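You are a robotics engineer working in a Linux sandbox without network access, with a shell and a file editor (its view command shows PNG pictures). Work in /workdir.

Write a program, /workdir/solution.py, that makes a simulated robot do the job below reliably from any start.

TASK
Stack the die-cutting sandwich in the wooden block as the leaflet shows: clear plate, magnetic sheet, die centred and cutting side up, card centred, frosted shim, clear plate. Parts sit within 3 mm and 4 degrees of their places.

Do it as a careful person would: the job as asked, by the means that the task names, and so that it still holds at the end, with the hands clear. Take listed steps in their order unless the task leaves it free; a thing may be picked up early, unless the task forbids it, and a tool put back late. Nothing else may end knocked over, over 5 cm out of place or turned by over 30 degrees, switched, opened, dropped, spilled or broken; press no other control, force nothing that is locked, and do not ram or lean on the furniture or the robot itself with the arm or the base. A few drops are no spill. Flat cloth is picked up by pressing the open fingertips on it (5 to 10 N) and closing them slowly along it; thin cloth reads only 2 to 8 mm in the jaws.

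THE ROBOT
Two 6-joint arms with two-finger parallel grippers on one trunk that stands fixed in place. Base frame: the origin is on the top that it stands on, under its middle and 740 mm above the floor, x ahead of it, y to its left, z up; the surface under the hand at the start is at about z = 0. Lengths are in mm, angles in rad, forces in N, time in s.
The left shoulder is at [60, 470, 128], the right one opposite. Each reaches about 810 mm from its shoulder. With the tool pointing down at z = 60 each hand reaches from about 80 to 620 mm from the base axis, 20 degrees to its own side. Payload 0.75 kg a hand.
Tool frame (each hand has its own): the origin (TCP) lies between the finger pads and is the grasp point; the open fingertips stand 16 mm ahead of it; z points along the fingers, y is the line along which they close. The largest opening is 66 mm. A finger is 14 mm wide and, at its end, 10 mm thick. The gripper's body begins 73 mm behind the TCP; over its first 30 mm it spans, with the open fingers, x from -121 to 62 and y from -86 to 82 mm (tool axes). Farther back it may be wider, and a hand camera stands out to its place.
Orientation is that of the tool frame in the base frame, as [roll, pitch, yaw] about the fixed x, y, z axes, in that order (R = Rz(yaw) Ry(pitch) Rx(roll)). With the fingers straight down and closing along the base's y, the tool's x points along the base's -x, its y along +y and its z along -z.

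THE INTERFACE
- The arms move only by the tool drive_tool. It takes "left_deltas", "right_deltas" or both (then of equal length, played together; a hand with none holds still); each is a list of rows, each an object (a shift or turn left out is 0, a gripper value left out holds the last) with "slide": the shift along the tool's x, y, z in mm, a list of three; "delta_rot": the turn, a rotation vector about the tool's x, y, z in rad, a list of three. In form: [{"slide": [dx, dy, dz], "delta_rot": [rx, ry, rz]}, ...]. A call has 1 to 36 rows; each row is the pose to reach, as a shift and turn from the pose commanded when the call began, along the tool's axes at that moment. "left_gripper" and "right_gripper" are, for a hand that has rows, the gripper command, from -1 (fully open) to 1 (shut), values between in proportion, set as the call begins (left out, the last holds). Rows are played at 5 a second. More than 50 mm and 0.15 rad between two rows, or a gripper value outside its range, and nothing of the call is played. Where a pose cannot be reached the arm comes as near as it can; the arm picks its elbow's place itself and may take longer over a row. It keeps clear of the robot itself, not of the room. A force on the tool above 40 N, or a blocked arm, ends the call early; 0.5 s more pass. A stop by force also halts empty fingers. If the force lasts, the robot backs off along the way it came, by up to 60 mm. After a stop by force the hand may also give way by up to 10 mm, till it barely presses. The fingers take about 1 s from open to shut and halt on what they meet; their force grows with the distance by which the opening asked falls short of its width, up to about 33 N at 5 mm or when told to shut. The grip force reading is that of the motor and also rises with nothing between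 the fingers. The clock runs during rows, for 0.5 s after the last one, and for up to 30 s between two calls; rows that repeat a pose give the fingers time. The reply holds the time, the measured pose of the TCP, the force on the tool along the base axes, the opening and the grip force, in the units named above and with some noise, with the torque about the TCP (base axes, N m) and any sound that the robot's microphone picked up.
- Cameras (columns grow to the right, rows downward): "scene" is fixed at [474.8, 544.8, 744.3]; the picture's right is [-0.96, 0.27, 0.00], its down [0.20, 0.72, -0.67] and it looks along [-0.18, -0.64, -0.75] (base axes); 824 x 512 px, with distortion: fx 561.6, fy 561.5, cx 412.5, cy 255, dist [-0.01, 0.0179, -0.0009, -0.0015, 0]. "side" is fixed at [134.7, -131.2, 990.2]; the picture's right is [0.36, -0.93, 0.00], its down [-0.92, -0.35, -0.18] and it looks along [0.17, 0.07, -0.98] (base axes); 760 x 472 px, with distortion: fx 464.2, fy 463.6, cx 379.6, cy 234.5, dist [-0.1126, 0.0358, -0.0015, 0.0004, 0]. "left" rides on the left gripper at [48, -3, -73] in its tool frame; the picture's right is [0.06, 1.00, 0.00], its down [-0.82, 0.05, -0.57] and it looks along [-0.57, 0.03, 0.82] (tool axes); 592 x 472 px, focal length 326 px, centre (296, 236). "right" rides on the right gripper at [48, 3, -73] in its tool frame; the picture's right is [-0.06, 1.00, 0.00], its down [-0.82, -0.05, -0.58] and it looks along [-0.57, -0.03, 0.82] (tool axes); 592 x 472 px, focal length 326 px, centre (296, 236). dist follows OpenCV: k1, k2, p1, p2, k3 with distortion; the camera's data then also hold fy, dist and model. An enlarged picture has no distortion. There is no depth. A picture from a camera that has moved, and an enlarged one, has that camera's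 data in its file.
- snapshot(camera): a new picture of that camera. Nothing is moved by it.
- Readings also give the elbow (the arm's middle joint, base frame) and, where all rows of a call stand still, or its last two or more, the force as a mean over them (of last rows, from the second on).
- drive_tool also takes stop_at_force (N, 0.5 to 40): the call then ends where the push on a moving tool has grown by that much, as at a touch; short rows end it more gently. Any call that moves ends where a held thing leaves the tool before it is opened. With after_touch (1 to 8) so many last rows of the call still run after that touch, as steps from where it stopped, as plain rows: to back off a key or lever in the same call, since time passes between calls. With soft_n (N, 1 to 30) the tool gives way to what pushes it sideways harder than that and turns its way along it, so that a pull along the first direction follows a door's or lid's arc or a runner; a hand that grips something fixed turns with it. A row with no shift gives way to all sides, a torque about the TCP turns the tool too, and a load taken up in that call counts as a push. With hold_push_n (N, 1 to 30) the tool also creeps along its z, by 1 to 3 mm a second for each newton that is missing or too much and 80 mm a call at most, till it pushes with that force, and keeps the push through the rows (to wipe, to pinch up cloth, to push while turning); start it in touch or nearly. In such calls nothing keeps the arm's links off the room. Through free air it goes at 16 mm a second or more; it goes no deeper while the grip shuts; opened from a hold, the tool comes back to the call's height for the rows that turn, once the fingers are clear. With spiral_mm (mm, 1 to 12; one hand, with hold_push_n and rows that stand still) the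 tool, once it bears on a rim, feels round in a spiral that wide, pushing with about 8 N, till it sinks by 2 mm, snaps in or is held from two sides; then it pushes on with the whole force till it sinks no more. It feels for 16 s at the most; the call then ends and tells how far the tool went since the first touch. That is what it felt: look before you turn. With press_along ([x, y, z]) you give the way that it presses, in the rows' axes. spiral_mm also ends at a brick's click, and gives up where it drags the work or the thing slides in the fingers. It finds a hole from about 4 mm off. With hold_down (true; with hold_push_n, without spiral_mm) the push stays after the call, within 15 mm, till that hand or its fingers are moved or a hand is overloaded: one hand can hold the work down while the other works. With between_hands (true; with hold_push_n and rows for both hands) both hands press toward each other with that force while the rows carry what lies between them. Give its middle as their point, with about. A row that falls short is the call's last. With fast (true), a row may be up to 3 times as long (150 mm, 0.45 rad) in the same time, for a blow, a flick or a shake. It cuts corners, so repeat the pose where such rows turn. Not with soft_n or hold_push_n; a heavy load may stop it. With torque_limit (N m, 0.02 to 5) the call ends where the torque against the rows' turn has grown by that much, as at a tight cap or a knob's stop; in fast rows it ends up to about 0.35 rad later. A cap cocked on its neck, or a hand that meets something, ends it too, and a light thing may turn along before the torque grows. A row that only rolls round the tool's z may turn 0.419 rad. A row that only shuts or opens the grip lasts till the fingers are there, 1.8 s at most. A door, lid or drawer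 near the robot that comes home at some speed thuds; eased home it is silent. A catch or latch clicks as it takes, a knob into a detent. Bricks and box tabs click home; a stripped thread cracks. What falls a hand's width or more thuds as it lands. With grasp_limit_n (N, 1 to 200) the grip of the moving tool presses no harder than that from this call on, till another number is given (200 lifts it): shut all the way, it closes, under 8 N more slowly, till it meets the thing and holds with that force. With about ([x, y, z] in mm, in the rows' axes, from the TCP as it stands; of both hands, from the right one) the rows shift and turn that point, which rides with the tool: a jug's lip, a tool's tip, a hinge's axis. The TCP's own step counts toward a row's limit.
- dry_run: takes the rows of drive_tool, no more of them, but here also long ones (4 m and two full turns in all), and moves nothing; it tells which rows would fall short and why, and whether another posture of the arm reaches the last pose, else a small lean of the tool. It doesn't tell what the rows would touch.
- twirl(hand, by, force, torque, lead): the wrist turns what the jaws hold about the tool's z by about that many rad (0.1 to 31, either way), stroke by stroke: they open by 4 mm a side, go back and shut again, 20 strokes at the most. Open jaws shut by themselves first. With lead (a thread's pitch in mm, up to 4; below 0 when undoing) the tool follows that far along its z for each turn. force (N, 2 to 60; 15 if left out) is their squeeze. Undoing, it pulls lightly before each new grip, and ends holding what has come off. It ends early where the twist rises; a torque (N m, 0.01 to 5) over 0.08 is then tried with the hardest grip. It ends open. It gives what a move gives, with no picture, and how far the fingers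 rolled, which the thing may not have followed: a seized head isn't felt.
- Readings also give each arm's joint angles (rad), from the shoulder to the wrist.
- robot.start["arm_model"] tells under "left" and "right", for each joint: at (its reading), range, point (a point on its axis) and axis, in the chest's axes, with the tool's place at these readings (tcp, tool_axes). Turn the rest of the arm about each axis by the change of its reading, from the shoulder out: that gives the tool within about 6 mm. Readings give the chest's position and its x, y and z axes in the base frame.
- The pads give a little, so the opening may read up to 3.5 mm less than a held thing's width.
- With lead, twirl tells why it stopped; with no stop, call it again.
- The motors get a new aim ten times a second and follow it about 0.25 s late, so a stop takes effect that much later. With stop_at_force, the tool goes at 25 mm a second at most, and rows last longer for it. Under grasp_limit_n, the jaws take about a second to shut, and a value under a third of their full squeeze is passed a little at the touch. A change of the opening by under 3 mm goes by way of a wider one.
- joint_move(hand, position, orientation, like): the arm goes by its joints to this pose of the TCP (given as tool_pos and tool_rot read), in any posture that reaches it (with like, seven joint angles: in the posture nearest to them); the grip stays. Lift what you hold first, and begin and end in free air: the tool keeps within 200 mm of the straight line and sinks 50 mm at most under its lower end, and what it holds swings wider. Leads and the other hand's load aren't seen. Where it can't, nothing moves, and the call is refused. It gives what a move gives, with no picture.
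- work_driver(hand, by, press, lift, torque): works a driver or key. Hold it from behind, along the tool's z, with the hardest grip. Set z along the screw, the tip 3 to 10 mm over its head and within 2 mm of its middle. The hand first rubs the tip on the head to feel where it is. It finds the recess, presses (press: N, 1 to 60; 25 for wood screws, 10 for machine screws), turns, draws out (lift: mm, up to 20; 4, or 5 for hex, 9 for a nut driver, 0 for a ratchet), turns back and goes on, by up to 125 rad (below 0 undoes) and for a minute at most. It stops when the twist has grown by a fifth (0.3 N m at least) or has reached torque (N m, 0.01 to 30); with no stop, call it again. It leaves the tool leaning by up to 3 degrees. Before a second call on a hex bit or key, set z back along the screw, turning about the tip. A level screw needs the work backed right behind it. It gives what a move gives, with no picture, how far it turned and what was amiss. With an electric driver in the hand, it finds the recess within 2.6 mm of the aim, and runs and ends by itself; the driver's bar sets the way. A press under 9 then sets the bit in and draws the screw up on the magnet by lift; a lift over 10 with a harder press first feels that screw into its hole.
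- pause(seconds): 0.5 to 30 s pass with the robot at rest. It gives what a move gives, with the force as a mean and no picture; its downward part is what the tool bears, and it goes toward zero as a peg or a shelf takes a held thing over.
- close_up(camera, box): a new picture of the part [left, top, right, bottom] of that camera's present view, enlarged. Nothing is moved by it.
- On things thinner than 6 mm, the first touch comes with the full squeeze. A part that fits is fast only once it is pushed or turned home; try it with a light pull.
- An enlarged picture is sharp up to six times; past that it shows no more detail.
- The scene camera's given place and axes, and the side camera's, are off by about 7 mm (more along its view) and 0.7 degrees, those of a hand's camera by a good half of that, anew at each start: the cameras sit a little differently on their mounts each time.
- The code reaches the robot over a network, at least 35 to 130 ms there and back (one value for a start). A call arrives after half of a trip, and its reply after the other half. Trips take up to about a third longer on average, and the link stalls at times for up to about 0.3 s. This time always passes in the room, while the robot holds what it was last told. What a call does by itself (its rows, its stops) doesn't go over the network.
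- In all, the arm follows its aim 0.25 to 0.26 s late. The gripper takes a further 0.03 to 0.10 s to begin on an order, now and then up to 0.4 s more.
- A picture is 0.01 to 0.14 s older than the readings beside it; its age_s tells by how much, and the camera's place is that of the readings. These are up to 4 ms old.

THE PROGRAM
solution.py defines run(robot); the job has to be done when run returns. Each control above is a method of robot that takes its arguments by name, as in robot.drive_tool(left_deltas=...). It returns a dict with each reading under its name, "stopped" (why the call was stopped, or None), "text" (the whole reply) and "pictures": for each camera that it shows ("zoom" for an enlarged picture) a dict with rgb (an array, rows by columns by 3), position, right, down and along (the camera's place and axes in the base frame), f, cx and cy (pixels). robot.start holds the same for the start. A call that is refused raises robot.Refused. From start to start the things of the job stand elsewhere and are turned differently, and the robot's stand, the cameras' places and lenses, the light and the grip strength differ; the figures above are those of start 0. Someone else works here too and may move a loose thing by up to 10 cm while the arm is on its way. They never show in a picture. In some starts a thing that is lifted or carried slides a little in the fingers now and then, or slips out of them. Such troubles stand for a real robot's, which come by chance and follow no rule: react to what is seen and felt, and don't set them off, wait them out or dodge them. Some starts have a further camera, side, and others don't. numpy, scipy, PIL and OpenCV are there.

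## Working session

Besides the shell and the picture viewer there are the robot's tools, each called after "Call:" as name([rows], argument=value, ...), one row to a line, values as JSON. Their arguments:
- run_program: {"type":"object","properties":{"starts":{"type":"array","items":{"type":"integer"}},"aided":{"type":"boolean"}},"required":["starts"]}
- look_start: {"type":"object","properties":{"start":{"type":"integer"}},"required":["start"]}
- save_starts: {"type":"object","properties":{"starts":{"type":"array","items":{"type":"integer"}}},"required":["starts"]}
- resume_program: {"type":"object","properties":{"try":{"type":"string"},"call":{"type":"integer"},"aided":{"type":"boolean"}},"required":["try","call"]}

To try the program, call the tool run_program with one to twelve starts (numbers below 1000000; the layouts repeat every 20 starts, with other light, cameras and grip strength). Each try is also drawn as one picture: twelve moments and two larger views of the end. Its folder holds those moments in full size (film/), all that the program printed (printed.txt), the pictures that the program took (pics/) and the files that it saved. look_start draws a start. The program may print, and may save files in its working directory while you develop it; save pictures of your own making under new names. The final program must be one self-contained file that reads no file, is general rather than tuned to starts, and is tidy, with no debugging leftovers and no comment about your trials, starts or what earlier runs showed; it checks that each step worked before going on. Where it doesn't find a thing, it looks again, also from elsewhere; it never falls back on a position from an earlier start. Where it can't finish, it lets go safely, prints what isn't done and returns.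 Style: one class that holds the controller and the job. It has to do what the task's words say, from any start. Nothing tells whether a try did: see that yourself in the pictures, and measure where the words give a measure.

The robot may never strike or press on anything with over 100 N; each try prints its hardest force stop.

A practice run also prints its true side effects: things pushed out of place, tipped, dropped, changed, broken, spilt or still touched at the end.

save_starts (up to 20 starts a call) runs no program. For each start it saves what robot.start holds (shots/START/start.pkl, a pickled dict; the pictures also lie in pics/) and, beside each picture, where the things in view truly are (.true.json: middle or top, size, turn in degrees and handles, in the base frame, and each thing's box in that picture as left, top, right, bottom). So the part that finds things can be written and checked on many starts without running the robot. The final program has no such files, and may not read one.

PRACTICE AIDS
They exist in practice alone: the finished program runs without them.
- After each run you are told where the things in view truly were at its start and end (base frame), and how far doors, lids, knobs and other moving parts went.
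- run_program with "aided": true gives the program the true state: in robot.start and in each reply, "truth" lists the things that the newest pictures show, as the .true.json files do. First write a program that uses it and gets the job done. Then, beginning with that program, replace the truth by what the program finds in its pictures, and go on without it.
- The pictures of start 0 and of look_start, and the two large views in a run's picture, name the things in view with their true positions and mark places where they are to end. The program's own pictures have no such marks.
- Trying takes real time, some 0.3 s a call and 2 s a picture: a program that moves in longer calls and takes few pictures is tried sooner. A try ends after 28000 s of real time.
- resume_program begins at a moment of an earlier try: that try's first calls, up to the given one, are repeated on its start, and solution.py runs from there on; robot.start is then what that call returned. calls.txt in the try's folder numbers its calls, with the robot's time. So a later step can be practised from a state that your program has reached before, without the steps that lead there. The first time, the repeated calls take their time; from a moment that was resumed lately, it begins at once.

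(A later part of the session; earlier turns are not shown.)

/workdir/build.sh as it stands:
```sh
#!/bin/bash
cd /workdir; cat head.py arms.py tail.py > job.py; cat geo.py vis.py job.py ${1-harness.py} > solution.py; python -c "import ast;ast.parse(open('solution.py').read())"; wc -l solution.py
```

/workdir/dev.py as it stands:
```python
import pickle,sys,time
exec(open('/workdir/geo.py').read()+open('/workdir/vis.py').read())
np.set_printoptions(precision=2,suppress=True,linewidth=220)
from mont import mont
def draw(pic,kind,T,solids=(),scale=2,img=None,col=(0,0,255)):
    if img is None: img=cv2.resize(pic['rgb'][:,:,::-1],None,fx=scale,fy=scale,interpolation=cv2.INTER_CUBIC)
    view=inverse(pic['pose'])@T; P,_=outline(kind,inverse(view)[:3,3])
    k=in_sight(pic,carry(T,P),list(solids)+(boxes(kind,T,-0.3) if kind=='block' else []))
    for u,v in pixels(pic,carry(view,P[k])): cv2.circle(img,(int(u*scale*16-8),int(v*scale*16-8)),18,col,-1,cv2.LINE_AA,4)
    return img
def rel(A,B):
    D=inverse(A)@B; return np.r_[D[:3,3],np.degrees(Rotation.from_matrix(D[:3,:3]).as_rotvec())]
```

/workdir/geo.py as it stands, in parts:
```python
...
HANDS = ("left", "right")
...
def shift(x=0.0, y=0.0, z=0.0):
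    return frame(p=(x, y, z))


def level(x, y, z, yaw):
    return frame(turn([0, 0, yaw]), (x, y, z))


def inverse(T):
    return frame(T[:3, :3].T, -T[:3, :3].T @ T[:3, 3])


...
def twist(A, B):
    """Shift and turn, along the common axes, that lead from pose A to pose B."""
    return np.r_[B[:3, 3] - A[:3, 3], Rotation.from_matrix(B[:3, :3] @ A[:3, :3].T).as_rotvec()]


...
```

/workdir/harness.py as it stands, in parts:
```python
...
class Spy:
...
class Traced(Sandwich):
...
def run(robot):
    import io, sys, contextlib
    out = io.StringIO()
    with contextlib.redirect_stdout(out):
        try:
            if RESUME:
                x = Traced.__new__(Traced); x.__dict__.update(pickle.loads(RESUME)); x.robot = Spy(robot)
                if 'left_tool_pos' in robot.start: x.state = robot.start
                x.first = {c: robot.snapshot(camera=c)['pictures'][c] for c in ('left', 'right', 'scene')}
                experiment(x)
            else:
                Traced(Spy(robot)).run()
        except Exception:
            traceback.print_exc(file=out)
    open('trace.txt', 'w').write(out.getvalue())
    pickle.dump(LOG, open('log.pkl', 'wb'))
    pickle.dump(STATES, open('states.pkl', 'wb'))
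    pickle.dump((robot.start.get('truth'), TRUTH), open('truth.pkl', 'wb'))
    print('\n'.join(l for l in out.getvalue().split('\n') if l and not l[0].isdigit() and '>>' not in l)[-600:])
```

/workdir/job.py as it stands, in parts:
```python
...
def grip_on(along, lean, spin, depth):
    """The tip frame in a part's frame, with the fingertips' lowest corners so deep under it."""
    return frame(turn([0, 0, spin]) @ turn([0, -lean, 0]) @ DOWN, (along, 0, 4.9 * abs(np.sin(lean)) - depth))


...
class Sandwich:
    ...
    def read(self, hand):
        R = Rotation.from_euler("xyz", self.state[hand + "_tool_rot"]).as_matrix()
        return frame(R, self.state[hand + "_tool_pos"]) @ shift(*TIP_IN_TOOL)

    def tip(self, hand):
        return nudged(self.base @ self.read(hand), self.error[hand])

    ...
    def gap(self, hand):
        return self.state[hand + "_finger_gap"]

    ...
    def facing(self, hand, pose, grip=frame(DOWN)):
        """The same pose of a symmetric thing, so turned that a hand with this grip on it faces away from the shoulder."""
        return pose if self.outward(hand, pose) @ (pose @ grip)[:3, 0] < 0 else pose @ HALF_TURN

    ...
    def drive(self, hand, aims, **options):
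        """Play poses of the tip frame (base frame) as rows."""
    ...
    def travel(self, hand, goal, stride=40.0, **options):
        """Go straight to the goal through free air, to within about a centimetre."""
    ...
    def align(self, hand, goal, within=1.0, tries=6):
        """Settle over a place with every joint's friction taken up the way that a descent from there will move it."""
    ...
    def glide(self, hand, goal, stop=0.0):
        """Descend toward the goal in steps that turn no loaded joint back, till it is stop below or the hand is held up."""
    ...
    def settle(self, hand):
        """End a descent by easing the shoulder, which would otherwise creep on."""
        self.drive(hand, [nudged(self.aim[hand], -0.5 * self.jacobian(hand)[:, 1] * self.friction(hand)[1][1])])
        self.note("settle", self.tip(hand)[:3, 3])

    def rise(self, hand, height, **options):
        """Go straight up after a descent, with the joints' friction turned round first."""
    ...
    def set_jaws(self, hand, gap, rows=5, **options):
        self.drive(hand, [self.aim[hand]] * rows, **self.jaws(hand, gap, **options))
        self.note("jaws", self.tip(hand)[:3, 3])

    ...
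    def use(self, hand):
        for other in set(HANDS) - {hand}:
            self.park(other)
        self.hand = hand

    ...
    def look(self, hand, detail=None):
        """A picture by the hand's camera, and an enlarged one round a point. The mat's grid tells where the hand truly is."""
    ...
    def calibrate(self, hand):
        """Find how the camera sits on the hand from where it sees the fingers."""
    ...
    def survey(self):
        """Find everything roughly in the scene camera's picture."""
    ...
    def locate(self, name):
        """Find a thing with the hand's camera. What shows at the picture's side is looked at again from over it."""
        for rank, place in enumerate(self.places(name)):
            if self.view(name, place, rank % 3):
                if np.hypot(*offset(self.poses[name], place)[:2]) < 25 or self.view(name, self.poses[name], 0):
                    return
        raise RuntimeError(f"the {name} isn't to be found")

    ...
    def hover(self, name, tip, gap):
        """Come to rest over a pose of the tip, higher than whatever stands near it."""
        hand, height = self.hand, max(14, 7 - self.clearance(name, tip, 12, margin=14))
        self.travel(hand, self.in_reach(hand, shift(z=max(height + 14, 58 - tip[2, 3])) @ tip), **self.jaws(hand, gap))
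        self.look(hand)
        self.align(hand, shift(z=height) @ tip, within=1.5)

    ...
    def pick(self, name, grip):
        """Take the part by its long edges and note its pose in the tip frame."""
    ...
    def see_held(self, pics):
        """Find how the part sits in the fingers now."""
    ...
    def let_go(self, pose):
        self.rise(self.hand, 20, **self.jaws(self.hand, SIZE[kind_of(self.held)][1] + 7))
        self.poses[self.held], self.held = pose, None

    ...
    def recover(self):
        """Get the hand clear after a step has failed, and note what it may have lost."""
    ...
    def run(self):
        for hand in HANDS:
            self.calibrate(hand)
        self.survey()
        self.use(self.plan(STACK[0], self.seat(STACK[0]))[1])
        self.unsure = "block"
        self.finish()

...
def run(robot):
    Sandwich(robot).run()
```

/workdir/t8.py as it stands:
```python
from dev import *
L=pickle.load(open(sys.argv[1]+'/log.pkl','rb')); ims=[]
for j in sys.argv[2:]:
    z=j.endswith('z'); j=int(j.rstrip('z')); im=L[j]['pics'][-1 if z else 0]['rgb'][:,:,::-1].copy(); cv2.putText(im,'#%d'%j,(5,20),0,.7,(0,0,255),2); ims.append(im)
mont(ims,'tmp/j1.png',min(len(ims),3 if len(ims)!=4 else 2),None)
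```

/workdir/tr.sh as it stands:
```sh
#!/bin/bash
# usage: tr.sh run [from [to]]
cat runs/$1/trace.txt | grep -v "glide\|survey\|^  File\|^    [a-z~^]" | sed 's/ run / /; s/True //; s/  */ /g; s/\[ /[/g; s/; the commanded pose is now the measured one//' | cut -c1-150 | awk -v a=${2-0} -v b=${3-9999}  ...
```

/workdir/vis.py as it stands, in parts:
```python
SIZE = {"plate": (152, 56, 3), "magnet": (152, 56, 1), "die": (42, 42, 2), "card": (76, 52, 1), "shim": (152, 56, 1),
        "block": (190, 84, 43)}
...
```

```bash
cd /workdir && cp head.py head_v3.py && cp arms.py arms_v3.py && cp tail.py tail_v3.py && cp vis.py vis_v3.py && sed -i 's/^GRIP_DEPTH = .*/GRIP_DEPTH = dict(zip(STACK, (6.5, 6.5, 5.5, 6.0, 6.0, 5.5)))/' head.py && ./build.sh
```

```text
1313 solution.py
```

Call:
run_program(starts=[0,1,7,13], aided=true)

```text
start 0: the program ran to its end; ended at 336 s after 229 calls; force stops 0; side effects: none; picture: runs/028_start0/film.png
truly, at the start (base frame, mm): lay-up block middle [299.0, -50.0, 31.0], turned -13.0 degrees; narrow cutting plate middle [288.0, 178.0, 19.0], turned -89.0 degrees; narrow magnetic sheet middle [424.0, -240.0, 18.0], turned -89.0 degrees; snowflake die middle [440.0, 30.0, 18.0], turned -89.0 degrees; card panel middle [441.0, -75.0, 18.0], turned -89.0 degrees; narrow frosted shim middle [418.0, 180.0, 18.0], turned -89.0 degrees; narrow cutting plate middle [294.0, -242.0, 19.0], turned -89.0 degrees; green project board middle [366.0, -31.0, 9.0], turned -89.0 degrees; sandwich leaflet middle [638.0, -42.0, 133.0], turned -89.0 degrees
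truly, at the end (base frame, mm): lay-up block middle [299.0, -50.0, 31.0], turned -13.0 degrees; narrow cutting plate middle [299.0, -49.0, 45.0], turned -13.0 degrees; narrow magnetic sheet middle [300.0, -50.0, 39.0], turned 167.0 degrees; snowflake die middle [300.0, -51.0, 40.0], turned 167.0 degrees; card panel middle [300.0, -49.0, 42.0], turned 165.0 degrees; narrow frosted shim middle [299.0, -49.0, 43.0], turned -13.0 degrees; narrow cutting plate middle [299.0, -50.0, 37.0], turned 167.0 degrees
not done: []

start 1: the program ran to its end; ended at 377 s after 289 calls; force stops 0; side effects: none; picture: runs/028_start1/film.png
truly, at the start (base frame, mm): lay-up block middle [166.0, 103.0, 31.0], turned -26.0 degrees; narrow cutting plate middle [185.0, 295.0, 19.0], turned -95.0 degrees; narrow magnetic sheet middle [278.0, -135.0, 18.0], turned -95.0 degrees; snowflake die middle [322.0, 132.0, 18.0], turned -95.0 degrees; card panel middle [312.0, 28.0, 18.0], turned -95.0 degrees; narrow frosted shim middle [315.0, 283.0, 18.0], turned -95.0 degrees; narrow cutting plate middle [149.0, -124.0, 19.0], turned -95.0 degrees; green project board middle [242.0, 79.0, 9.0], turned -95.0 degrees; sandwich leaflet middle [539.0, 180.0, 133.0], turned -91.0 degrees
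truly, at the end (base frame, mm): lay-up block middle [166.0, 107.0, 31.0], turned -26.0 degrees; narrow cutting plate middle [167.0, 107.0, 45.0], turned -26.0 degrees; narrow magnetic sheet middle [166.0, 108.0, 39.0], turned -26.0 degrees; snowflake die middle [165.0, 109.0, 40.0], turned 154.0 degrees; card panel middle [167.0, 106.0, 42.0], turned -28.0 degrees; narrow frosted shim middle [166.0, 106.0, 43.0], turned -26.0 degrees; narrow cutting plate middle [166.0, 108.0, 37.0], turned -26.0 degrees
not done: []

start 7: the program ran to its end; ended at 851 s after 213 calls; force stops 0; side effects: none; picture: runs/028_start7/film.png
truly, at the start (base frame, mm): lay-up block middle [221.0, 19.0, 31.0], turned -99.0 degrees; narrow cutting plate middle [182.0, 209.0, 19.0], turned -90.0 degrees; narrow magnetic sheet middle [316.0, -210.0, 18.0], turned -90.0 degrees; snowflake die middle [333.0, 60.0, 18.0], turned -90.0 degrees; card panel middle [334.0, -45.0, 18.0], turned -90.0 degrees; narrow frosted shim middle [312.0, 210.0, 18.0], turned -90.0 degrees; narrow cutting plate middle [186.0, -211.0, 19.0], turned -90.0 degrees; green project board middle [259.0, 0.0, 9.0], turned -90.0 degrees; sandwich leaflet middle [535.0, 11.0, 133.0], turned -87.0 degrees
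truly, at the end (base frame, mm): lay-up block middle [221.0, 19.0, 31.0], turned -99.0 degrees; narrow cutting plate middle [182.0, 209.0, 19.0], turned -90.0 degrees; narrow magnetic sheet middle [316.0, -210.0, 18.0], turned -90.0 degrees; snowflake die middle [333.0, 60.0, 18.0], turned -90.0 degrees; card panel middle [334.0, -45.0, 18.0], turned -90.0 degrees; narrow frosted shim middle [312.0, 210.0, 18.0], turned -90.0 degrees; narrow cutting plate middle [206.0, -28.0, 50.0], turned -97.0 degrees
e measured one
TROUBLE the lower plate is no longer where it was
TROUBLE the lower plate isn't to be found
TROUBLE the lower plate isn't to be found
TROUBLE the lower plate isn't to be found
TROUBLE the lower plate isn't to be found
TROUBLE the lower plate isn't to be found
TROUBLE the lower plate isn't to be found
TROUBLE the lower plate isn't to be found
TROUBLE the lower plate isn't to be found
TROUBLE the lower plate isn't to be found
TROUBLE the lower plate isn't to be found
TROUBLE the lower plate isn't to be found
not done: ['lower plate', 'magnet', 'die', 'card', 'shim', 'upper plate']

start 13: the program ran to its end; ended at 1459 s after 813 calls; force stops 1, the hardest at 40 N; side effects: none; picture: runs/028_start13/film.png
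truly, at the start (base frame, mm): lay-up block middle [263.0, 64.0, 31.0], turned 134.0 degrees; narrow cutting plate middle [282.0, 255.0, 19.0], turned -96.0 degrees; narrow magnetic sheet middle [368.0, -176.0, 18.0], turned -96.0 degrees; snowflake die middle [415.0, 90.0, 18.0], turned -96.0 degrees; card panel middle [405.0, -14.0, 18.0], turned -96.0 degrees; narrow frosted shim middle [411.0, 242.0, 18.0], turned -96.0 degrees; narrow cutting plate middle [238.0, -163.0, 19.0], turned -96.0 degrees; green project board middle [335.0, 38.0, 9.0], turned -96.0 degrees; sandwich leaflet middle [634.0, 21.0, 133.0], turned -89.0 degrees
truly, at the end (base frame, mm): lay-up block middle [262.0, 63.0, 31.0], turned 134.0 degrees; narrow cutting plate middle [280.0, 256.0, 19.0], turned -95.0 degrees; narrow magnetic sheet middle [261.0, 64.0, 39.0], turned -46.0 degrees; snowflake die middle [261.0, 62.0, 40.0], turned 135.0 degrees; card panel middle [260.0, 64.0, 42.0], turned -46.0 degrees; narrow frosted shim middle [261.0, 63.0, 43.0], turned -46.0 degrees; narrow cutting plate middle [261.0, 64.0, 37.0], turned -46.0 degrees
eft the tool; the commanded pose is now the measured one []
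TROUBLE the left arm was stopped: stopped in row 5 (left hand): the held thing left the tool; the commanded pose is now the measured one
   !! 611 drive_tool stopped in row 1 (left hand): the force on the tool passed its limit at 40 N (the readings are from after the stop); the commanded pose is now the measured one []
TROUBLE the left arm was stopped: stopped in row 1 (left hand): the force on the tool passed its limit at 40 N (the readings are from after the stop); the commanded pose is now the measured one
not done: ['upper plate']
```

```bash
cd /workdir && for r in 028_start0 028_start1 028_start7 028_start13; do echo "== $r"; grep -h "shut\|slid?\|TROUBLE\|OFFSET\|DRAG" runs/$r/trace.txt | sed 's/  */ /g; s/\[ /[/g; s/; the commanded pose is now the measured one//; s/TROUBLE the \(left\|right\) arm was stopped: stopped in row/STOP/' | cut -c1-100 | uniq | head -60; done
```

```text
== 028_start0
40 shut lower plate 55.2 [-0.77 0.02 0.57 0. 0. 0. ] False 1.5
48 slid? [0.68 -0.07 -4.91 -0.22 -0.7 -0.03] 0.84 0.06
53 slid? [-0.03 -0.01 -0.06 0.23 0.01 0.06] 0.23 0.25
68 OFFSET lower plate [0.81 -0.53 -0. 0. 0. 0.12] True
87 shut magnet 54.9 [0. 0.02 0.13 0. -0. 0.01] False 1.5
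95 slid? [0.38 -0.07 -6.44 0.29 -2.21 0.41] 1.0 0.0
112 OFFSET magnet [-0.01 0.13 -0. 0. 0. 0.3 ] True
142 shut die 39.6 [0.11 -0.56 -1.25 -0. 0.01 0.01] False 2.5
185 OFFSET die [-0.91 0.22 -0. 0. 0. 0.16] True
219 shut card 51.5 [1.19 -0.05 -0.9 -0.01 -0.01 0.01] False -0.44
233 slid? [-0. 0.04 0.03 0.17 0.06 0.04] 0.67 0.67
242 OFFSET card [0.68 0.21 -0. 0. 0. -1.67] True
267 shut shim 55.1 [-0.51 0.06 0.23 0.01 -0. -0. ] False 2.0
288 OFFSET shim [0.36 0.34 -0. 0. 0. 0.17] True
307 shut upper plate 55.1 [-0.63 0.05 0.23 0.01 -0. -0. ] False 2.5
329 OFFSET upper plate [0. 0. 0. 0. 0. -0.] True
== 028_start1
40 shut lower plate 54.7 [-0.11 -0.06 0.54 -0. 0. 0.01] False 1.5
46 slid? [3.46 0.31 -2.59 -1.66 1.74 0.58] 0.78 0.0
51 slid? [9.32 0.23 0.1 -1.33 -0.04 0.02] 0.15 0.53
60 slid? [-2.86 -0.26 0.13 1.8 -0.37 0.04] 0.91 0.68
85 slid? [1.4 0.13 -0.09 -0.94 0.19 -0. ] 0.67 0.67
104 OFFSET lower plate [-0.23 0.51 -0. 0. 0. -0.09] True
124 shut magnet 55.1 [-1.2 -0.03 1.44 0. 0. 0. ] False 1.5
151 OFFSET magnet [0.46 0.75 -0. 0. 0. -0.05] True
172 shut die 39.7 [0. -0.11 -0.28 -0.01 -0. -0. ] False 2.5
213 OFFSET die [-1.15 1.19 -0. 0. 0. 0.38] True
234 shut card 51.4 [-1.73 0.01 -0. 0. 0. 0.01] False 2.0
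256 OFFSET card [0.81 -0.72 -0. 0. 0. 0.33] True
277 shut shim 55.3 [-0.71 -0.01 -1.08 -0. 0.01 0. ] False 2.0
329 OFFSET shim [0.38 -0.02 -0. 0. 0. 0.1 ] True
346 shut upper plate 55.0 [-0.25 0.03 0.65 0.01 0.01 0. ] False 2.5
352 slid? [0.25 0.04 -3.21 0.1 -0.79 0.33] 1.0 0.24
371 OFFSET upper plate [0. 0. 0. 0. 0. -0.] True
== 028_start7
37 shut lower plate 54.8 [-0.27 0.05 0.45 0.01 0. -0. ] False 1.5
STOP 14 (right hand): the held thing left the tool
45 OFFSET lower plate [-50.04 7. 13.76 3.54 9.35 1.32] False
TROUBLE the lower plate is no longer where it was
TROUBLE the lower plate isn't to be found
== 028_start13
54 shut lower plate 55.3 [1.32 -0.07 0.31 -0. 0. 0. ] False 1.5
STOP 9 (left hand): the held thing left the tool
78 shut lower plate 55.1 [-0.75 0.07 -1.68 -0. -0. -0. ] False 1.5
STOP 4 (left hand): the held thing left the tool
99 shut lower plate 54.9 [-1.55 0.02 -0.94 -0. 0.01 -0. ] False 1.5
105 slid? [1.07 -0.05 -0.48 0. 0.55 -0.11] 0.57 0.62
126 OFFSET lower plate [0.03 0.42 -0. 0. 0. 0.04] True
151 shut magnet 55.0 [-0.48 -0.01 0.76 -0.01 0. -0. ] False 1.5
174 OFFSET magnet [0.39 -0.61 -0. 0. 0. -0.07] True
207 shut die 40.1 [0.29 -1.45 -1.94 -0.01 0.01 -0. ] False 2.5
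238 OFFSET die [-0.89 1.12 -0. 0. 0. 0.67] True
259 shut card 51.4 [-1.51 -0. -1.22 -0. 0. -0. ] False 2.0
277 OFFSET card [-1.14 -0.61 -0. 0. 0. -0.04] True
297 shut shim 54.7 [-0.25 -0.06 -0.64 -0.01 0.01 -0. ] False 2.0
303 slid? [-0.12 -0.07 -6.87 -0.25 -1.97 0.06] 1.0 0.0
324 OFFSET shim [-0.48 0.06 1.08 -1.17 -0.13 0.12] True
336 DRAG upper plate left [47.26 -8.42 0. ]
395 shut upper plate 54.9 [0.45 -0.01 5.74 0.01 0. -0.01] True -5.5
412 DRAG upper plate left [47.26 -8.42 0. ]
468 shut upper plate 55.0 [0.15 0. 5.55 -0. -0. 0.02] True -5.5
484 DRAG upper plate left [47.26 -8.42 0. ]
543 shut upper plate 55.3 [0.14 0. 5.78 -0. -0. 0.01] True -5.5
558 DRAG upper plate left [47.26 -8.42 0. ]
615 shut upper plate 55.1 [0.54 0. 5.36 -0. 0. 0.01] True -5.5
630 DRAG upper plate left [47.26 -8.42 0. ]
681 shut upper plate 55.0 [0.28 0. 5.92 0. -0. 0.01] True -5.5
696 DRAG upper plate left [47.26 -8.42 0. ]
753 shut upper plate 55.1 [0.13 0. 5.52 0. -0. 0. ] True -5.5
STOP 5 (left hand): the held thing left the tool
760 DRAG upper plate left [35.44 -6.31 0. ]
816 shut upper plate 55.0 [0.27 0. 5.51 0. 0. 0.01] True -5.5
831 DRAG upper plate left [47.26 -8.42 0. ]
882 shut upper plate 55.0 [0.18 0. 5.7 -0. -0. 0.01] True -5.5
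897 DRAG upper plate left [47.26 -8.42 0. ]
952 shut upper plate 54.9 [0.26 0. 5.6 0. 0. 0.01] True -5.5
968 DRAG upper plate left [47.26 -8.42 0. ]
1026 shut upper plate 55.0 [0.19 0. 5.61 0. -0.01 0.01] True -5.5
1041 DRAG upper plate left [47.26 -8.42 0. ]
STOP 1 (left hand): the force on the tool passed its limit at 40 N (the readings are from after the 
1097 DRAG upper plate left [4.59 -3.86 0. ]
1158 shut upper plate 55.1 [-0.18 -0. 5.39 0. 0. 0. ] True -5.5
1174 DRAG upper plate left [47.26 -8.42 0. ]
1230 shut upper plate 54.9 [0.14 -0. 5.9 0. -0. 0. ] True -5.5
1245 DRAG upper plate left [43.47 -20.36 0. ]
1296 shut upper plate 55.2 [0.33 0. 5.6 0. 0. 0. ] True -5.5
1312 DRAG upper plate left [47.26 -8.42 0. ]
1365 shut upper plate 55.0 [0.08 0. 5.94 -0. -0. 0. ] True -5.5
1380 DRAG upper plate left [47.26 -8.42 0. ]
1439 shut upper plate 55.2 [0.48 0. 5.5 -0. 0. 0. ] True -5.5
```

```bash
cd /workdir && ./tr.sh 028_start7 36 110 | head -40; python t8.py runs/028_start7 4 5 6 7
```

```text
37 jaws [-74.77 -210.51 2.38]
37 shut lower plate 54.8 [-0.27 0.05 0.45 0.01 0. -0. ] False 1.5
39 rise [-75.16 -210.1 52.18] 54.8
 !! 19 drive_tool stopped in row 14 (right hand): the held thing left the tool []
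TROUBLE the right arm was stopped: stopped in row 14 (right hand): the held thing left the tool
45 look #4 c22 locate view [0.28 -0.95 0.4 ] [-0.97 -1.55 0.6 ] tip [-56.98 -35.69 102.26] gap 65.8
45 recognise lower plate [-52.67 -28. 39.76] [-3.68 10.26 81.99] 0.95
45 OFFSET lower plate [-50.04 7. 13.76 3.54 9.35 1.32] False
45 plan lower plate 0.3 right [-0. 0. -6.07] 5.0 180.0
48 look #5 c24 pick hover [-0. -0.77 0.18] [-1.2 -1.62 0.62] tip [-54.44 -32.45 73.31] gap 65.8
51 align 0 [-0.74 2.02 -0.17] [-0.29 -0.26 -0.07] [11.16 25.41 -5.66 -1.99 5.26 3.47]
54 align 1 [0.53 -0.35 -1.68] [-0.03 -0. 0.09] [9.76 25.83 -0.37 -1.79 0.37 -0.05]
54 look #6 c27 step pick [-0.21 -0.87 0.27] [-1.14 -1.68 0.83] tip [-53.93 -28.68 54.04] gap 65.8
54 hover lower plate [-52.71 -27.91 39.75] 0.2
TROUBLE the lower plate is no longer where it was
56 plan lower plate 0.3 right [-0. 0. -6.07] 5.0 180.0
57 look #7 c30 locate view [0.36 -0.81 0.09] [-1.08 -1.58 0.6 ] tip [-46.74 -38.18 98.85] gap 65.8
57 recognise lower plate [-52.63 -27.63 39.39] [-4.37 9.61 82.01] 0.35
57 searched lower plate [-52.63 -27.63 39.39] [-4.37 9.61 82.01] 0.35
67 look #8 c32 locate view [3.15 -2.44 -0.27] [-1.09 -1.3 0.82] tip [-76.1 -157.71 104.98] gap 65.8
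67 recognise lower plate [-55.33 -127.18 24.81] [16.03 10.83 -87.64] 0.04
67 searched lower plate [17.9 -77.97 13. ] [-3.71 5.35 -88.58] 0.29
78 look #9 c34 locate view [5.85 -3.29 0.01] [-0.99 -1.4 1.19] tip [-113.61 -251.83 74.72] gap 65.8
78 recognise lower plate [-73.74 -205.36 8. ] [0. 0. -89.94] 0.0
78 searched lower plate [-27.35 -224.63 3.3 ] [-8.84 9.09 -89.52] 0.61
87 look #10 c36 locate view [4.91 -2.3 -0.55] [-1.53 -0.92 1.16] tip [-31.15 -268.07 72.07] gap 65.8
87 recognise lower plate [-27.86 -224.62 0. ] [0. 0. 89.85] 0.15
87 searched lower plate [-27.86 -224.62 0. ] [0. 0. 89.85] 0.15
108 look #11 c41 locate view [-2.4 -1.07 0.99] [-0.71 -1.69 0.2 ] tip [-97.75 69.5 85. ] gap 65.8
108 recognise lower plate [-37.8 20.31 26. ] [0. 0. 80.89] 0.0
108 searched lower plate [-37.8 20.31 26. ] [0. 0. 80.89] 0.0
```

View /workdir/tmp/j1.png

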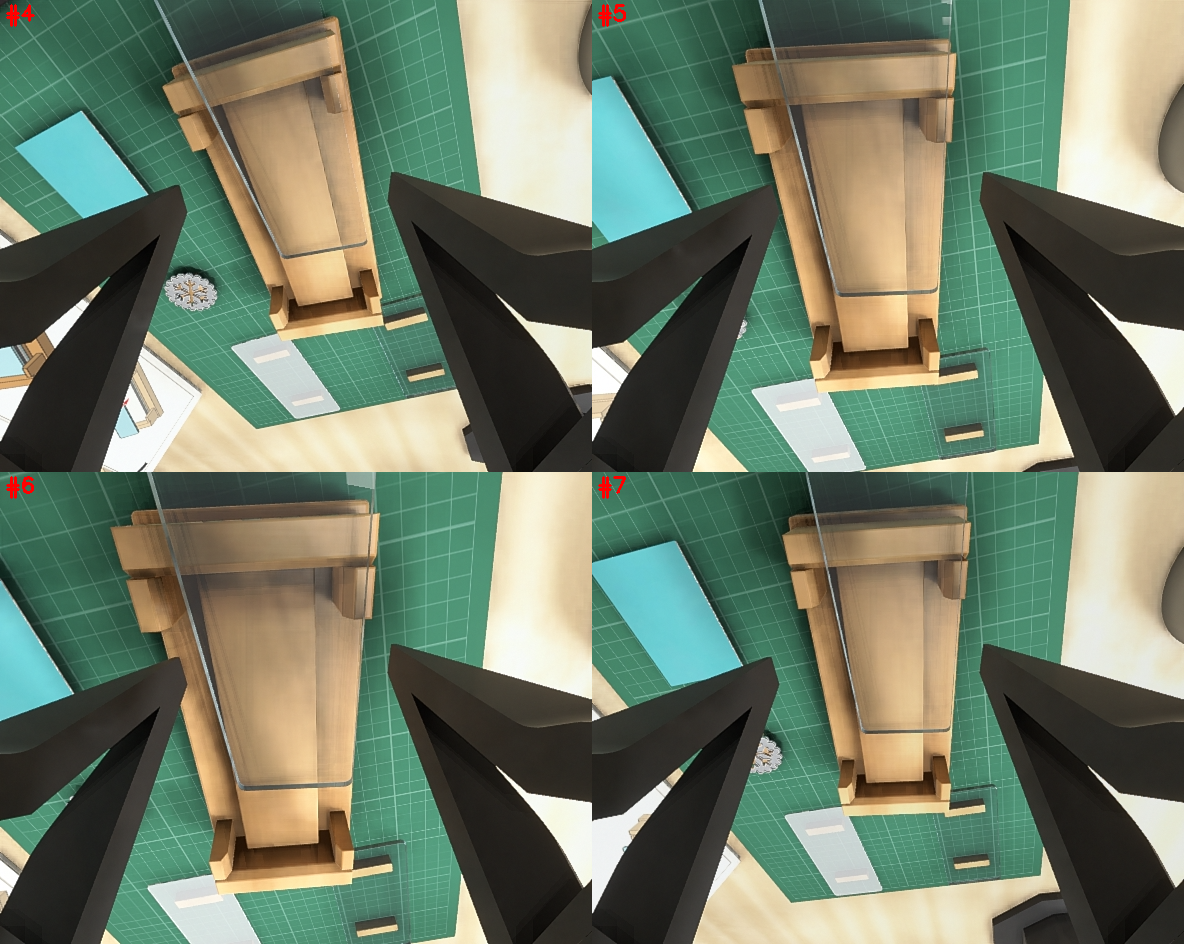

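```bash
cd /workdir && grep -n "shut card\|shut shim" runs/027_start2/trace.txt | cut -c1-120 | head; awk '/hover card/{c++} c==3' runs/027_start2/trace.txt | head -24 | sed 's/  */ /g; s/\[ /[/g' | cut -c1-150
```

```text
246:238 shut card 51.2 [-0.87  0.01  0.52  0.01  0.   -0.01] False 6.2
324:345 shut card 51.6 [ 0.43  0.06  1.57  0.   -0.   -0.  ] True -1.8
349:378 shut card 51.4 [ 0.65  0.    1.67  0.   -0.   -0.  ] True -1.8
373:409 shut card 51.4 [ 0.76  0.11  1.61  0.   -0.   -0.  ] True -1.8
400:451 shut card 0.7 [-0.15  0.06  3.21  0.01  0.   -0.  ] True -4.8
419:471 shut card 51.2 [-1.3   0.12  2.49  0.01  0.01 -0.01] True -4.8
449:504 shut card 51.6 [ 1.52 -0.17  2.04  0.   -0.01  0.01] True -1.8
362 hover card [23.96 -107.44 0. ] 1.0
362 glide [-1.31 0.31 -25.59] [0.08 -0.09 -0.11] [4.9 -1.53 -0.08 1.36 3.02 5.38]
364 glide [-0.79 0.96 -20.9 ] [0.25 -0.16 0.01] [5.64 -1.4 0.81 2.02 -1.1 2.33]
365 glide [-0.39 0.86 -16.6 ] [0.25 -0.16 0.01] [5.81 1.02 -0.01 1.98 -2.69 1.27]
366 glide [-0.49 0.16 -11.7 ] [0.25 -0.16 0.01] [4.56 0.46 1.24 1.96 -3.38 0.54]
367 glide [-0.49 -0.04 -6.4 ] [0.25 -0.16 0.01] [4.5 -0.77 1.92 1.97 -2.83 0.25]
368 glide [-0.3 -0.34 -2.1 ] [0.26 -0.16 -0.1 ] [4.49 -3.87 2.22 2.04 -0.03 1.28]
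369 glide [0. 0.36 -1. ] [0.26 -0.16 -0.1 ] [-0.35 -2.3 0.6 2.05 0.02 1.52]
370 glide [0.14 0.35 -0.9 ] [0.25 -0.27 0.01] [0.14 -0.4 1.32 -0.1 -3.61 1.45]
371 glide [0.04 0.35 -0.9 ] [0.25 -0.27 0.01] [-0.37 1.74 1.72 -0.08 -6.15 1.67]
372 glide [0.04 0.35 -0.9 ] [0.25 -0.27 0.01] [-0.6 4.01 1.91 -0.08 -8.61 1.66]
373 glide [0.04 0.35 -0.9 ] [0.25 -0.27 0.01] [-0.6 6.28 2.1 -0.07 -11.07 1.65]
375 settle [23.4 -130.59 -0.1 ]
378 jaws [23.01 -129.58 -0.13]
378 shut card 51.4 [0.65 0. 1.67 0. -0. -0. ] True -1.8
 !! 252 drive_tool stopped in row 6 (right hand): the held thing left the tool; the commanded pose is now the measured one []
TROUBLE the right arm was stopped: stopped in row 6 (right hand): the held thing left the tool; the commanded pose is now the measured one
382 look #45 c255 locate view True [1.37 -0.84 -0.44] [1.81 -1.14 -0.62] tip [22.78 -112.87 71.01] gap 65.9
382 recognise card [23.03 -108.69 8.27] [14.23 14.04 87.47] 0.41
382 searched card [22.23 -108.11 0. ] [0. 0. 87.61] 0.91
382 plan card 7.51 right [-22.8 0. -1.8] 0.0 180.0
389 look #46 c257 pick hover True [1.41 -1.14 -0.37] [1.72 -1.2 -0.63] tip [19.91 -130.36 52.41] gap 65.9
392 align 0 [1.17 1.44 5.82] [0.62 -0.48 0.06] [5.7 1.15 3.69 2.37 0.9 5.16]
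394 align 1 [-0.1 -0.09 0.26] [0.13 0.11 0.22] [4.29 -0.82 5.22 5.13 0.51 -1.23]
```

```bash
cd /workdir && python - <<'E'
s=open('harness.py').read()
s=s.replace("""            else:
                Traced(Spy(robot)).run()""","""            elif 'experiment' in globals():
                x = Traced(Spy(robot))
                for hand in HANDS:
                    x.calibrate(hand)
                x.survey()
                experiment(x)
            else:
                Traced(Spy(robot)).run()""")
open('harness.py','w').write(s)
E
cat > exp.sh <<'E'
#!/bin/bash
cd /workdir; cat head.py arms.py tail.py > job.py; cat geo.py vis.py job.py harness.py $1 > solution.py; python -c "import ast;ast.parse(open('solution.py').read())"
E
chmod +x exp.sh
cat > e6.py <<'E'


def experiment(x):
    x.use('right')
    x.locate('block')
    for name, spot in (('card', (60, -110)), ('magnet', (-10, -200))):
        hand = 'right'
        x.locate(name)
        x.pick(name, grip_on(0, 0, 0, 6))
        target = x.facing(hand, level(*spot, 0, np.pi / 2 if name == 'magnet' else 0.3), inverse(x.hold))
        x.rise(hand, 20)
        x.travel(hand, shift(z=25) @ target @ inverse(x.hold))
        x.align(hand, shift(z=20) @ target @ inverse(x.hold), within=2)
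        x.glide(hand, shift(z=7) @ target @ inverse(x.hold))
        x.let_go(target)
        for along, lean, press, squeeze in [(0, 0, 0, 10), (0, 0, 4, 10), (0, 0, 4, 25), (-22, 0, 4, 25), (0, 15, 4, 25), (-22, 0, 0, 10), (0, 0, 0, 25), (0, 0, 4, 5), (0, 0, 8, 33)]:
            try:
                x.locate(name)
                grip = grip_on(along, np.radians(lean), 0, 0)
                pose = x.facing(hand, x.poses[name], grip)
                x.hover(name, pose @ grip, SIZE[name][1] + 12)
                x.look(hand)
                x.glide(hand, shift(z=-1) @ pose @ grip)
                if press:
                    x.drive(hand, [shift(z=-press) @ x.aim[hand]] * 3)
                else:
                    x.settle(hand)
                x.set_jaws(hand, 0, rows=8, grasp_limit_n=squeeze)
                x.held, x.hold = name, inverse(x.tip(hand)) @ pose
                x.hold[1, 3] = 0
                info = (name, along, lean, press, squeeze, x.gap(hand), x.state[hand + '_gripper_force'], x.state[hand + '_force'], x.tip(hand)[2, 3].round(2), np.degrees(twist(x.tip(hand), pose @ grip)[3:5]))
                if press:
                    x.drive(hand, [shift(z=press) @ x.aim[hand]] * 2)
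                x.rise(hand, 55)
                x.travel(hand, shift(z=55, x=-30) @ pose @ grip, stride=25)
                x.travel(hand, shift(z=30) @ pose @ grip, stride=25)
                x.see_held(x.look(hand))
                print('RESULT ok  ', *info, '|', x.gap(hand), twist(np.eye(4), x.hold @ grip) * (1, 1, 1, 57, 57, 57))
                x.align(hand, shift(z=16) @ pose @ inverse(x.hold), within=2)
                x.glide(hand, shift(z=2) @ pose @ inverse(x.hold))
                x.let_go(pose)
            except RuntimeError as e:
                print('RESULT lost', *info, str(e)[:60])
                x.recover()
E
./exp.sh e6.py
```

```text
(no output)
```

Call:
run_program(starts=[2,3], aided=true)

```text
start 2: the program ran to its end; ended at 842 s after 372 calls; force stops 3, the hardest at 50 N; side effects: none; picture: runs/029_start2/film.png
truly, at the start (base frame, mm): lay-up block middle [181.0, -30.0, 31.0], turned 87.0 degrees; narrow cutting plate middle [140.0, 190.0, 19.0], turned -89.0 degrees; narrow magnetic sheet middle [274.0, -229.0, 18.0], turned -89.0 degrees; snowflake die middle [292.0, 41.0, 18.0], turned -89.0 degrees; card panel middle [293.0, -64.0, 18.0], turned -89.0 degrees; narrow frosted shim middle [270.0, 191.0, 18.0], turned -89.0 degrees; narrow cutting plate middle [144.0, -230.0, 19.0], turned -89.0 degrees
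truly, at the end (base frame, mm): lay-up block middle [167.0, -28.0, 31.0], turned 85.0 degrees; narrow cutting plate middle [133.0, 193.0, 19.0], turned -92.0 degrees; narrow magnetic sheet middle [151.0, -209.0, 16.0], turned -86.0 degrees; snowflake die middle [280.0, 39.0, 18.0], turned -91.0 degrees; card panel middle [258.0, -145.0, 10.0], turned -176.0 degrees; narrow frosted shim middle [263.0, 189.0, 18.0], turned -92.0 degrees; narrow cutting plate middle [102.0, -241.0, 19.0], turned -87.0 degrees; green project board middle [203.0, -19.0, 9.0], turned -91.0 degrees
are from after the stop); the commanded pose is now the measured one []
RESULT lost magnet 0 0 4 25 0.0 22.1 [7.9, 0.1, 11.2] 1.46 [-0.99  1.26] the right arm was stopped: stopped in row 2 (right hand): th
RESULT lost magnet -22 0 0 10 0.0 21.8 [4.5, 1.0, 12.4] 4.82 [-1.06  0.56] the magnet slipped out
RESULT lost magnet 0 0 0 25 0.0 1.8 [5.3, -0.3, 7.8] 2.38 [-0.67  0.89] the magnet slipped out
RESULT lost magnet 0 0 0 25 0.0 1.8 [5.3, -0.3, 7.8] 2.38 [-0.67  0.89] the magnet isn't to be found
RESULT lost magnet 0 0 0 25 0.0 1.8 [5.3, -0.3, 7.8] 2.38 [-0.67  0.89] the magnet isn't to be found

start 3: the program ran to its end; ended at 75 s after 46 calls; force stops 0; side effects: narrow card is still touched; picture: runs/029_start3/film.png
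truly, at the start (base frame, mm): lay-up block middle [175.0, 16.0, 31.0], turned 93.0 degrees; narrow cutting plate middle [174.0, 249.0, 19.0], turned -88.0 degrees; narrow magnetic sheet middle [320.0, -165.0, 18.0], turned -88.0 degrees; snowflake die middle [330.0, 105.0, 18.0], turned -88.0 degrees; card panel middle [334.0, 1.0, 18.0], turned -88.0 degrees; narrow frosted shim middle [304.0, 255.0, 18.0], turned -88.0 degrees; narrow cutting plate middle [191.0, -170.0, 19.0], turned -88.0 degrees; sandwich leaflet middle [537.0, 70.0, 133.0], turned -90.0 degrees; green project board middle [257.0, 43.0, 9.0], turned -88.0 degrees
truly, at the end (base frame, mm): lay-up block middle [175.0, 16.0, 31.0], turned 93.0 degrees; narrow cutting plate middle [174.0, 250.0, 19.0], turned -88.0 degrees; narrow magnetic sheet middle [321.0, -165.0, 19.0], turned -87.0 degrees; snowflake die middle [330.0, 106.0, 18.0], turned -88.0 degrees; card panel middle [317.0, -61.0, 15.0], turned -164.0 degrees; narrow frosted shim middle [304.0, 255.0, 18.0], turned -88.0 degrees; narrow cutting plate middle [191.0, -170.0, 19.0], turned -88.0 degrees; green project board middle [257.0, 43.0, 9.0], turned -88.0 degrees; sandwich leaflet middle [537.0, 70.0, 133.0], turned -90.0 degrees
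or(f"the {hand} arm was stopped: {self.state['stopped']}")
RuntimeError: the right arm was stopped: stopped in row 8 (right hand): the held thing left the tool; the commanded pose is now the measured one
During handling of the above exception, another exception occurred:
Traceback (most recent call last):
  File "solution.py", line 1310, in run
    experiment(x)
    ~~~~~~~~~~^^^
  File "solution.py", line 1362, in experiment
    print('RESULT lost', *info, str(e)[:60])
                          ^^^^
UnboundLocalError: cannot access local variable 'info' where it is not associated with a value
```

```bash
cd /workdir && grep -h "RESULT\|Error" runs/029_*/trace.txt | sed 's/  */ /g; s/\[ /[/g' | cut -c1-170
```

```text
RESULT lost card 0 0 0 10 0.0 0.9 [-0.9, 2.3, 6.6] 1.56 [-0.83 0.63] the card slipped out
RESULT lost card 0 0 0 10 0.0 0.9 [-0.9, 2.3, 6.6] 1.56 [-0.83 0.63] the right arm was stopped: stopped in row 19 (right hand): t
RESULT lost card 0 0 0 10 0.0 0.9 [-0.9, 2.3, 6.6] 1.56 [-0.83 0.63] the card isn't to be found
RESULT lost card 0 0 0 10 0.0 0.9 [-0.9, 2.3, 6.6] 1.56 [-0.83 0.63] the card isn't to be found
RESULT lost card 0 0 0 10 0.0 0.9 [-0.9, 2.3, 6.6] 1.56 [-0.83 0.63] the card isn't to be found
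RESULT lost card 0 0 0 10 0.0 0.9 [-0.9, 2.3, 6.6] 1.56 [-0.83 0.63] the card isn't to be found
RESULT lost card 0 0 0 10 0.0 0.9 [-0.9, 2.3, 6.6] 1.56 [-0.83 0.63] the card isn't to be found
RESULT lost card 0 0 0 10 0.0 0.9 [-0.9, 2.3, 6.6] 1.56 [-0.83 0.63] the card isn't to be found
RESULT lost card 0 0 0 10 0.0 0.9 [-0.9, 2.3, 6.6] 1.56 [-0.83 0.63] the card isn't to be found
RESULT ok magnet 0 0 0 10 55.6 8.2 [-1.6, -0.9, 15.6] 0.02 [-0.54 -0.13] | 55.6 [-1.41 -0.07 0.77 0.15 -2.61 0.09]
RESULT lost magnet 0 0 4 10 55.5 8.2 [-5.7, -7.2, 27.9] -0.06 [-0.22 -0.16] the right arm was stopped: stopped in row 3 (right hand): th
RESULT lost magnet 0 0 4 25 0.0 22.1 [7.9, 0.1, 11.2] 1.46 [-0.99 1.26] the magnet slipped out
RESULT lost magnet 0 0 4 25 0.0 22.1 [7.9, 0.1, 11.2] 1.46 [-0.99 1.26] the right arm was stopped: stopped in row 3 (right hand): th
RESULT lost magnet 0 0 4 25 0.0 22.1 [7.9, 0.1, 11.2] 1.46 [-0.99 1.26] the right arm was stopped: stopped in row 2 (right hand): th
RESULT lost magnet -22 0 0 10 0.0 21.8 [4.5, 1.0, 12.4] 4.82 [-1.06 0.56] the magnet slipped out
RESULT lost magnet 0 0 0 25 0.0 1.8 [5.3, -0.3, 7.8] 2.38 [-0.67 0.89] the magnet slipped out
RESULT lost magnet 0 0 0 25 0.0 1.8 [5.3, -0.3, 7.8] 2.38 [-0.67 0.89] the magnet isn't to be found
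RESULT lost magnet 0 0 0 25 0.0 1.8 [5.3, -0.3, 7.8] 2.38 [-0.67 0.89] the magnet isn't to be found
 raise RuntimeError(f"the {hand} arm was stopped: {self.state['stopped']}")
RuntimeError: the right arm was stopped: stopped in row 8 (right hand): the held thing left the tool; the commanded pose is now the measured one
 print('RESULT lost', *info, str(e)[:60])
UnboundLocalError: cannot access local variable 'info' where it is not associated with a value
```

```bash
cd /workdir && grep -n "RESULT" runs/029_start2/trace.txt | cut -d: -f1 | tr '\n' ' '; sed -n '22,62p' runs/029_start2/trace.txt | sed 's/  */ /g; s/\[ /[/g' | cut -c1-140
```

```text
48 65 84 103 122 141 160 179 198 245 272 288 302 317 334 352 371 390 41 glide [1.27 -0.75 -6.81] [-0.08 -0.41 -0.13] [-6.27 -5.5 -1.19 -4.68 -1.2 1.28]
42 glide [1.05 -0.29 -3.21] [0.14 -0.35 -0.13] [-8.72 -6.54 -0.33 -1.07 -3.45 -1.1 ]
43 glide [0.95 -0.19 -2.71] [0.14 -0.35 -0.08] [-7.01 -3.88 -0.27 -1.06 -6.16 -1.78]
44 glide [0.75 -0.29 -2.21] [0.14 -0.35 -0.08] [-7.68 -2.2 0.4 -1.04 -8.52 -1.54]
45 glide [0.65 -0.29 -1.81] [0.14 -0.35 -0.08] [-8.38 -0.45 1.12 -1.01 -10.99 -1.38]
49 rise [58.7 -111.61 13.89] 59.4
50 look #4 c29 locate view True [1.63 -0.27 -0.69] [1.7 -1.36 -0.64] tip [55.57 -117.1 67.35] gap 66.0
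50 recognise card [59.79 -108.86 4.94] [-8.36 1.34 16.93] 0.91
52 look #5 c31 experiment hover True [1.39 -0.06 -1.02] [1.77 -1.26 -0.5 ] tip [57.82 -113.62 58.76] gap 66.0
54 align 0 [-0.75 0.58 0.28] [-0.03 0.07 0.22] [7.12 -6.21 -0.2 -6.5 -0.89 5.47]
54 look #6 c33 run experiment True [1.01 -0.19 -1.05] [1.84 -1.32 -0.39] tip [60.15 -109.56 18.63] gap 66.0
54 glide [-0.36 0.7 -14.69] [-0.09 0.13 0.1 ] [7.12 -6.21 -0.2 -6.5 -0.89 5.47]
56 glide [-0.36 0.7 -8.89] [-0.09 0.13 0.1 ] [7.2 -6.81 -2.23 -6.47 1.74 5.34]
57 glide [0.42 0.03 -3.9 ] [0.02 0.16 0.04] [4.88 -8.38 -2. -5.27 1.57 2.76]
58 glide [0.53 -0.1 -2.49] [-0.09 0.13 0.04] [1.99 -6.27 -3.19 -6.83 2.05 3.75]
59 glide [0.53 -0.2 -2.49] [-0.09 0.13 0.04] [-3.77 -3.98 -2.05 -6.97 -1.35 3.94]
60 glide [0.53 -0.2 -2.39] [-0.09 0.13 0.04] [-4.58 -1.79 -1.14 -7.07 -4.45 4.21]
61 glide [0.6 -0.31 -2.39] [-0.12 0.24 0.05] [-6.31 1.36 -1.34 -5.89 -6. 2.8 ]
62 glide [0.6 -0.41 -2.29] [-0.12 0.24 0.05] [-6.55 3.2 0.16 -6.01 -9.35 2.98]
63 glide [0.61 -0.53 -2.18] [-0.18 0.22 0.05] [-7.13 5.32 1.34 -6.86 -11.93 3.75]
64 glide [0.61 -0.63 -2.18] [-0.18 0.22 0.05] [-7.58 6.98 3.54 -6.99 -15.79 3.98]
65 glide [0.72 -0.74 -1.68] [-0.27 0.14 -0.06] [-7.02 8.26 4.64 -8.9 -17.36 7.47]
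66 settle [59.1 -108. 5.61]
73 jaws [58.66 -104.26 1.56]
76 rise [60.63 -108.61 49.87] 0.0
78 look #7 c50 run experiment True [1.18 -0.49 -1.15] [1.89 -1.33 -0.46] tip [53.25 -112.85 35.99] gap 0.0
RESULT lost card 0 0 0 10 0.0 0.9 [-0.9, 2.3, 6.6] 1.56 [-0.83 0.63] the card slipped out
81 look #8 c53 locate view True [1.48 -0.43 -0.37] [1.67 -1.25 -0.63] tip [47.45 -113.49 72.54] gap 65.5
81 recognise card [57.34 -123.58 6.16] [-12.82 0.59 4.77] 0.0
81 searched card [113.14 -116.54 0. ] [0. 0. 11.39] 0.1
89 look #9 c55 locate view True [1.27 -0.5 -0.52] [1.75 -1.27 -0.69] tip [60.99 -87.1 75.8 ] gap 65.5
89 recognise card [56.47 -72.98 6.79] [7.46 -4.89 4.41] 0.0
89 searched card [56.47 -72.98 6.79] [7.46 -4.89 4.41] 0.0
96 look #10 c57 locate view True [1.03 -0.51 -0.67] [1.76 -1.15 -0.58] tip [28.93 -52.6 76.34] gap 65.5
96 recognise card [75.4 -30.8 8. ] [0. 0. 89.97] 0.0
96 searched card [75.4 -30.8 8. ] [0. 0. 89.97] 0.0
112 look #11 c62 locate view True [1.99 -0.53 -0.42] [1.82 -1.32 -0.56] tip [58.27 -128.83 75.24] gap 65.5
112 recognise card [57.86 -123.57 6.2 ] [-12.7 0.53 4.69] 0.0
112 searched card [57.86 -123.57 6.2 ] [-12.7 0.53 4.69] 0.0
119 look #12 c64 locate view True [1.79 -1.15 -0.43] [1.5 -1.63 -0.72] tip [104.39 -128.62 75.31] gap 65.5
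119 recognise card [111.33 -124.81 5.09] [0.02 7.8 0.29] 0.0
```

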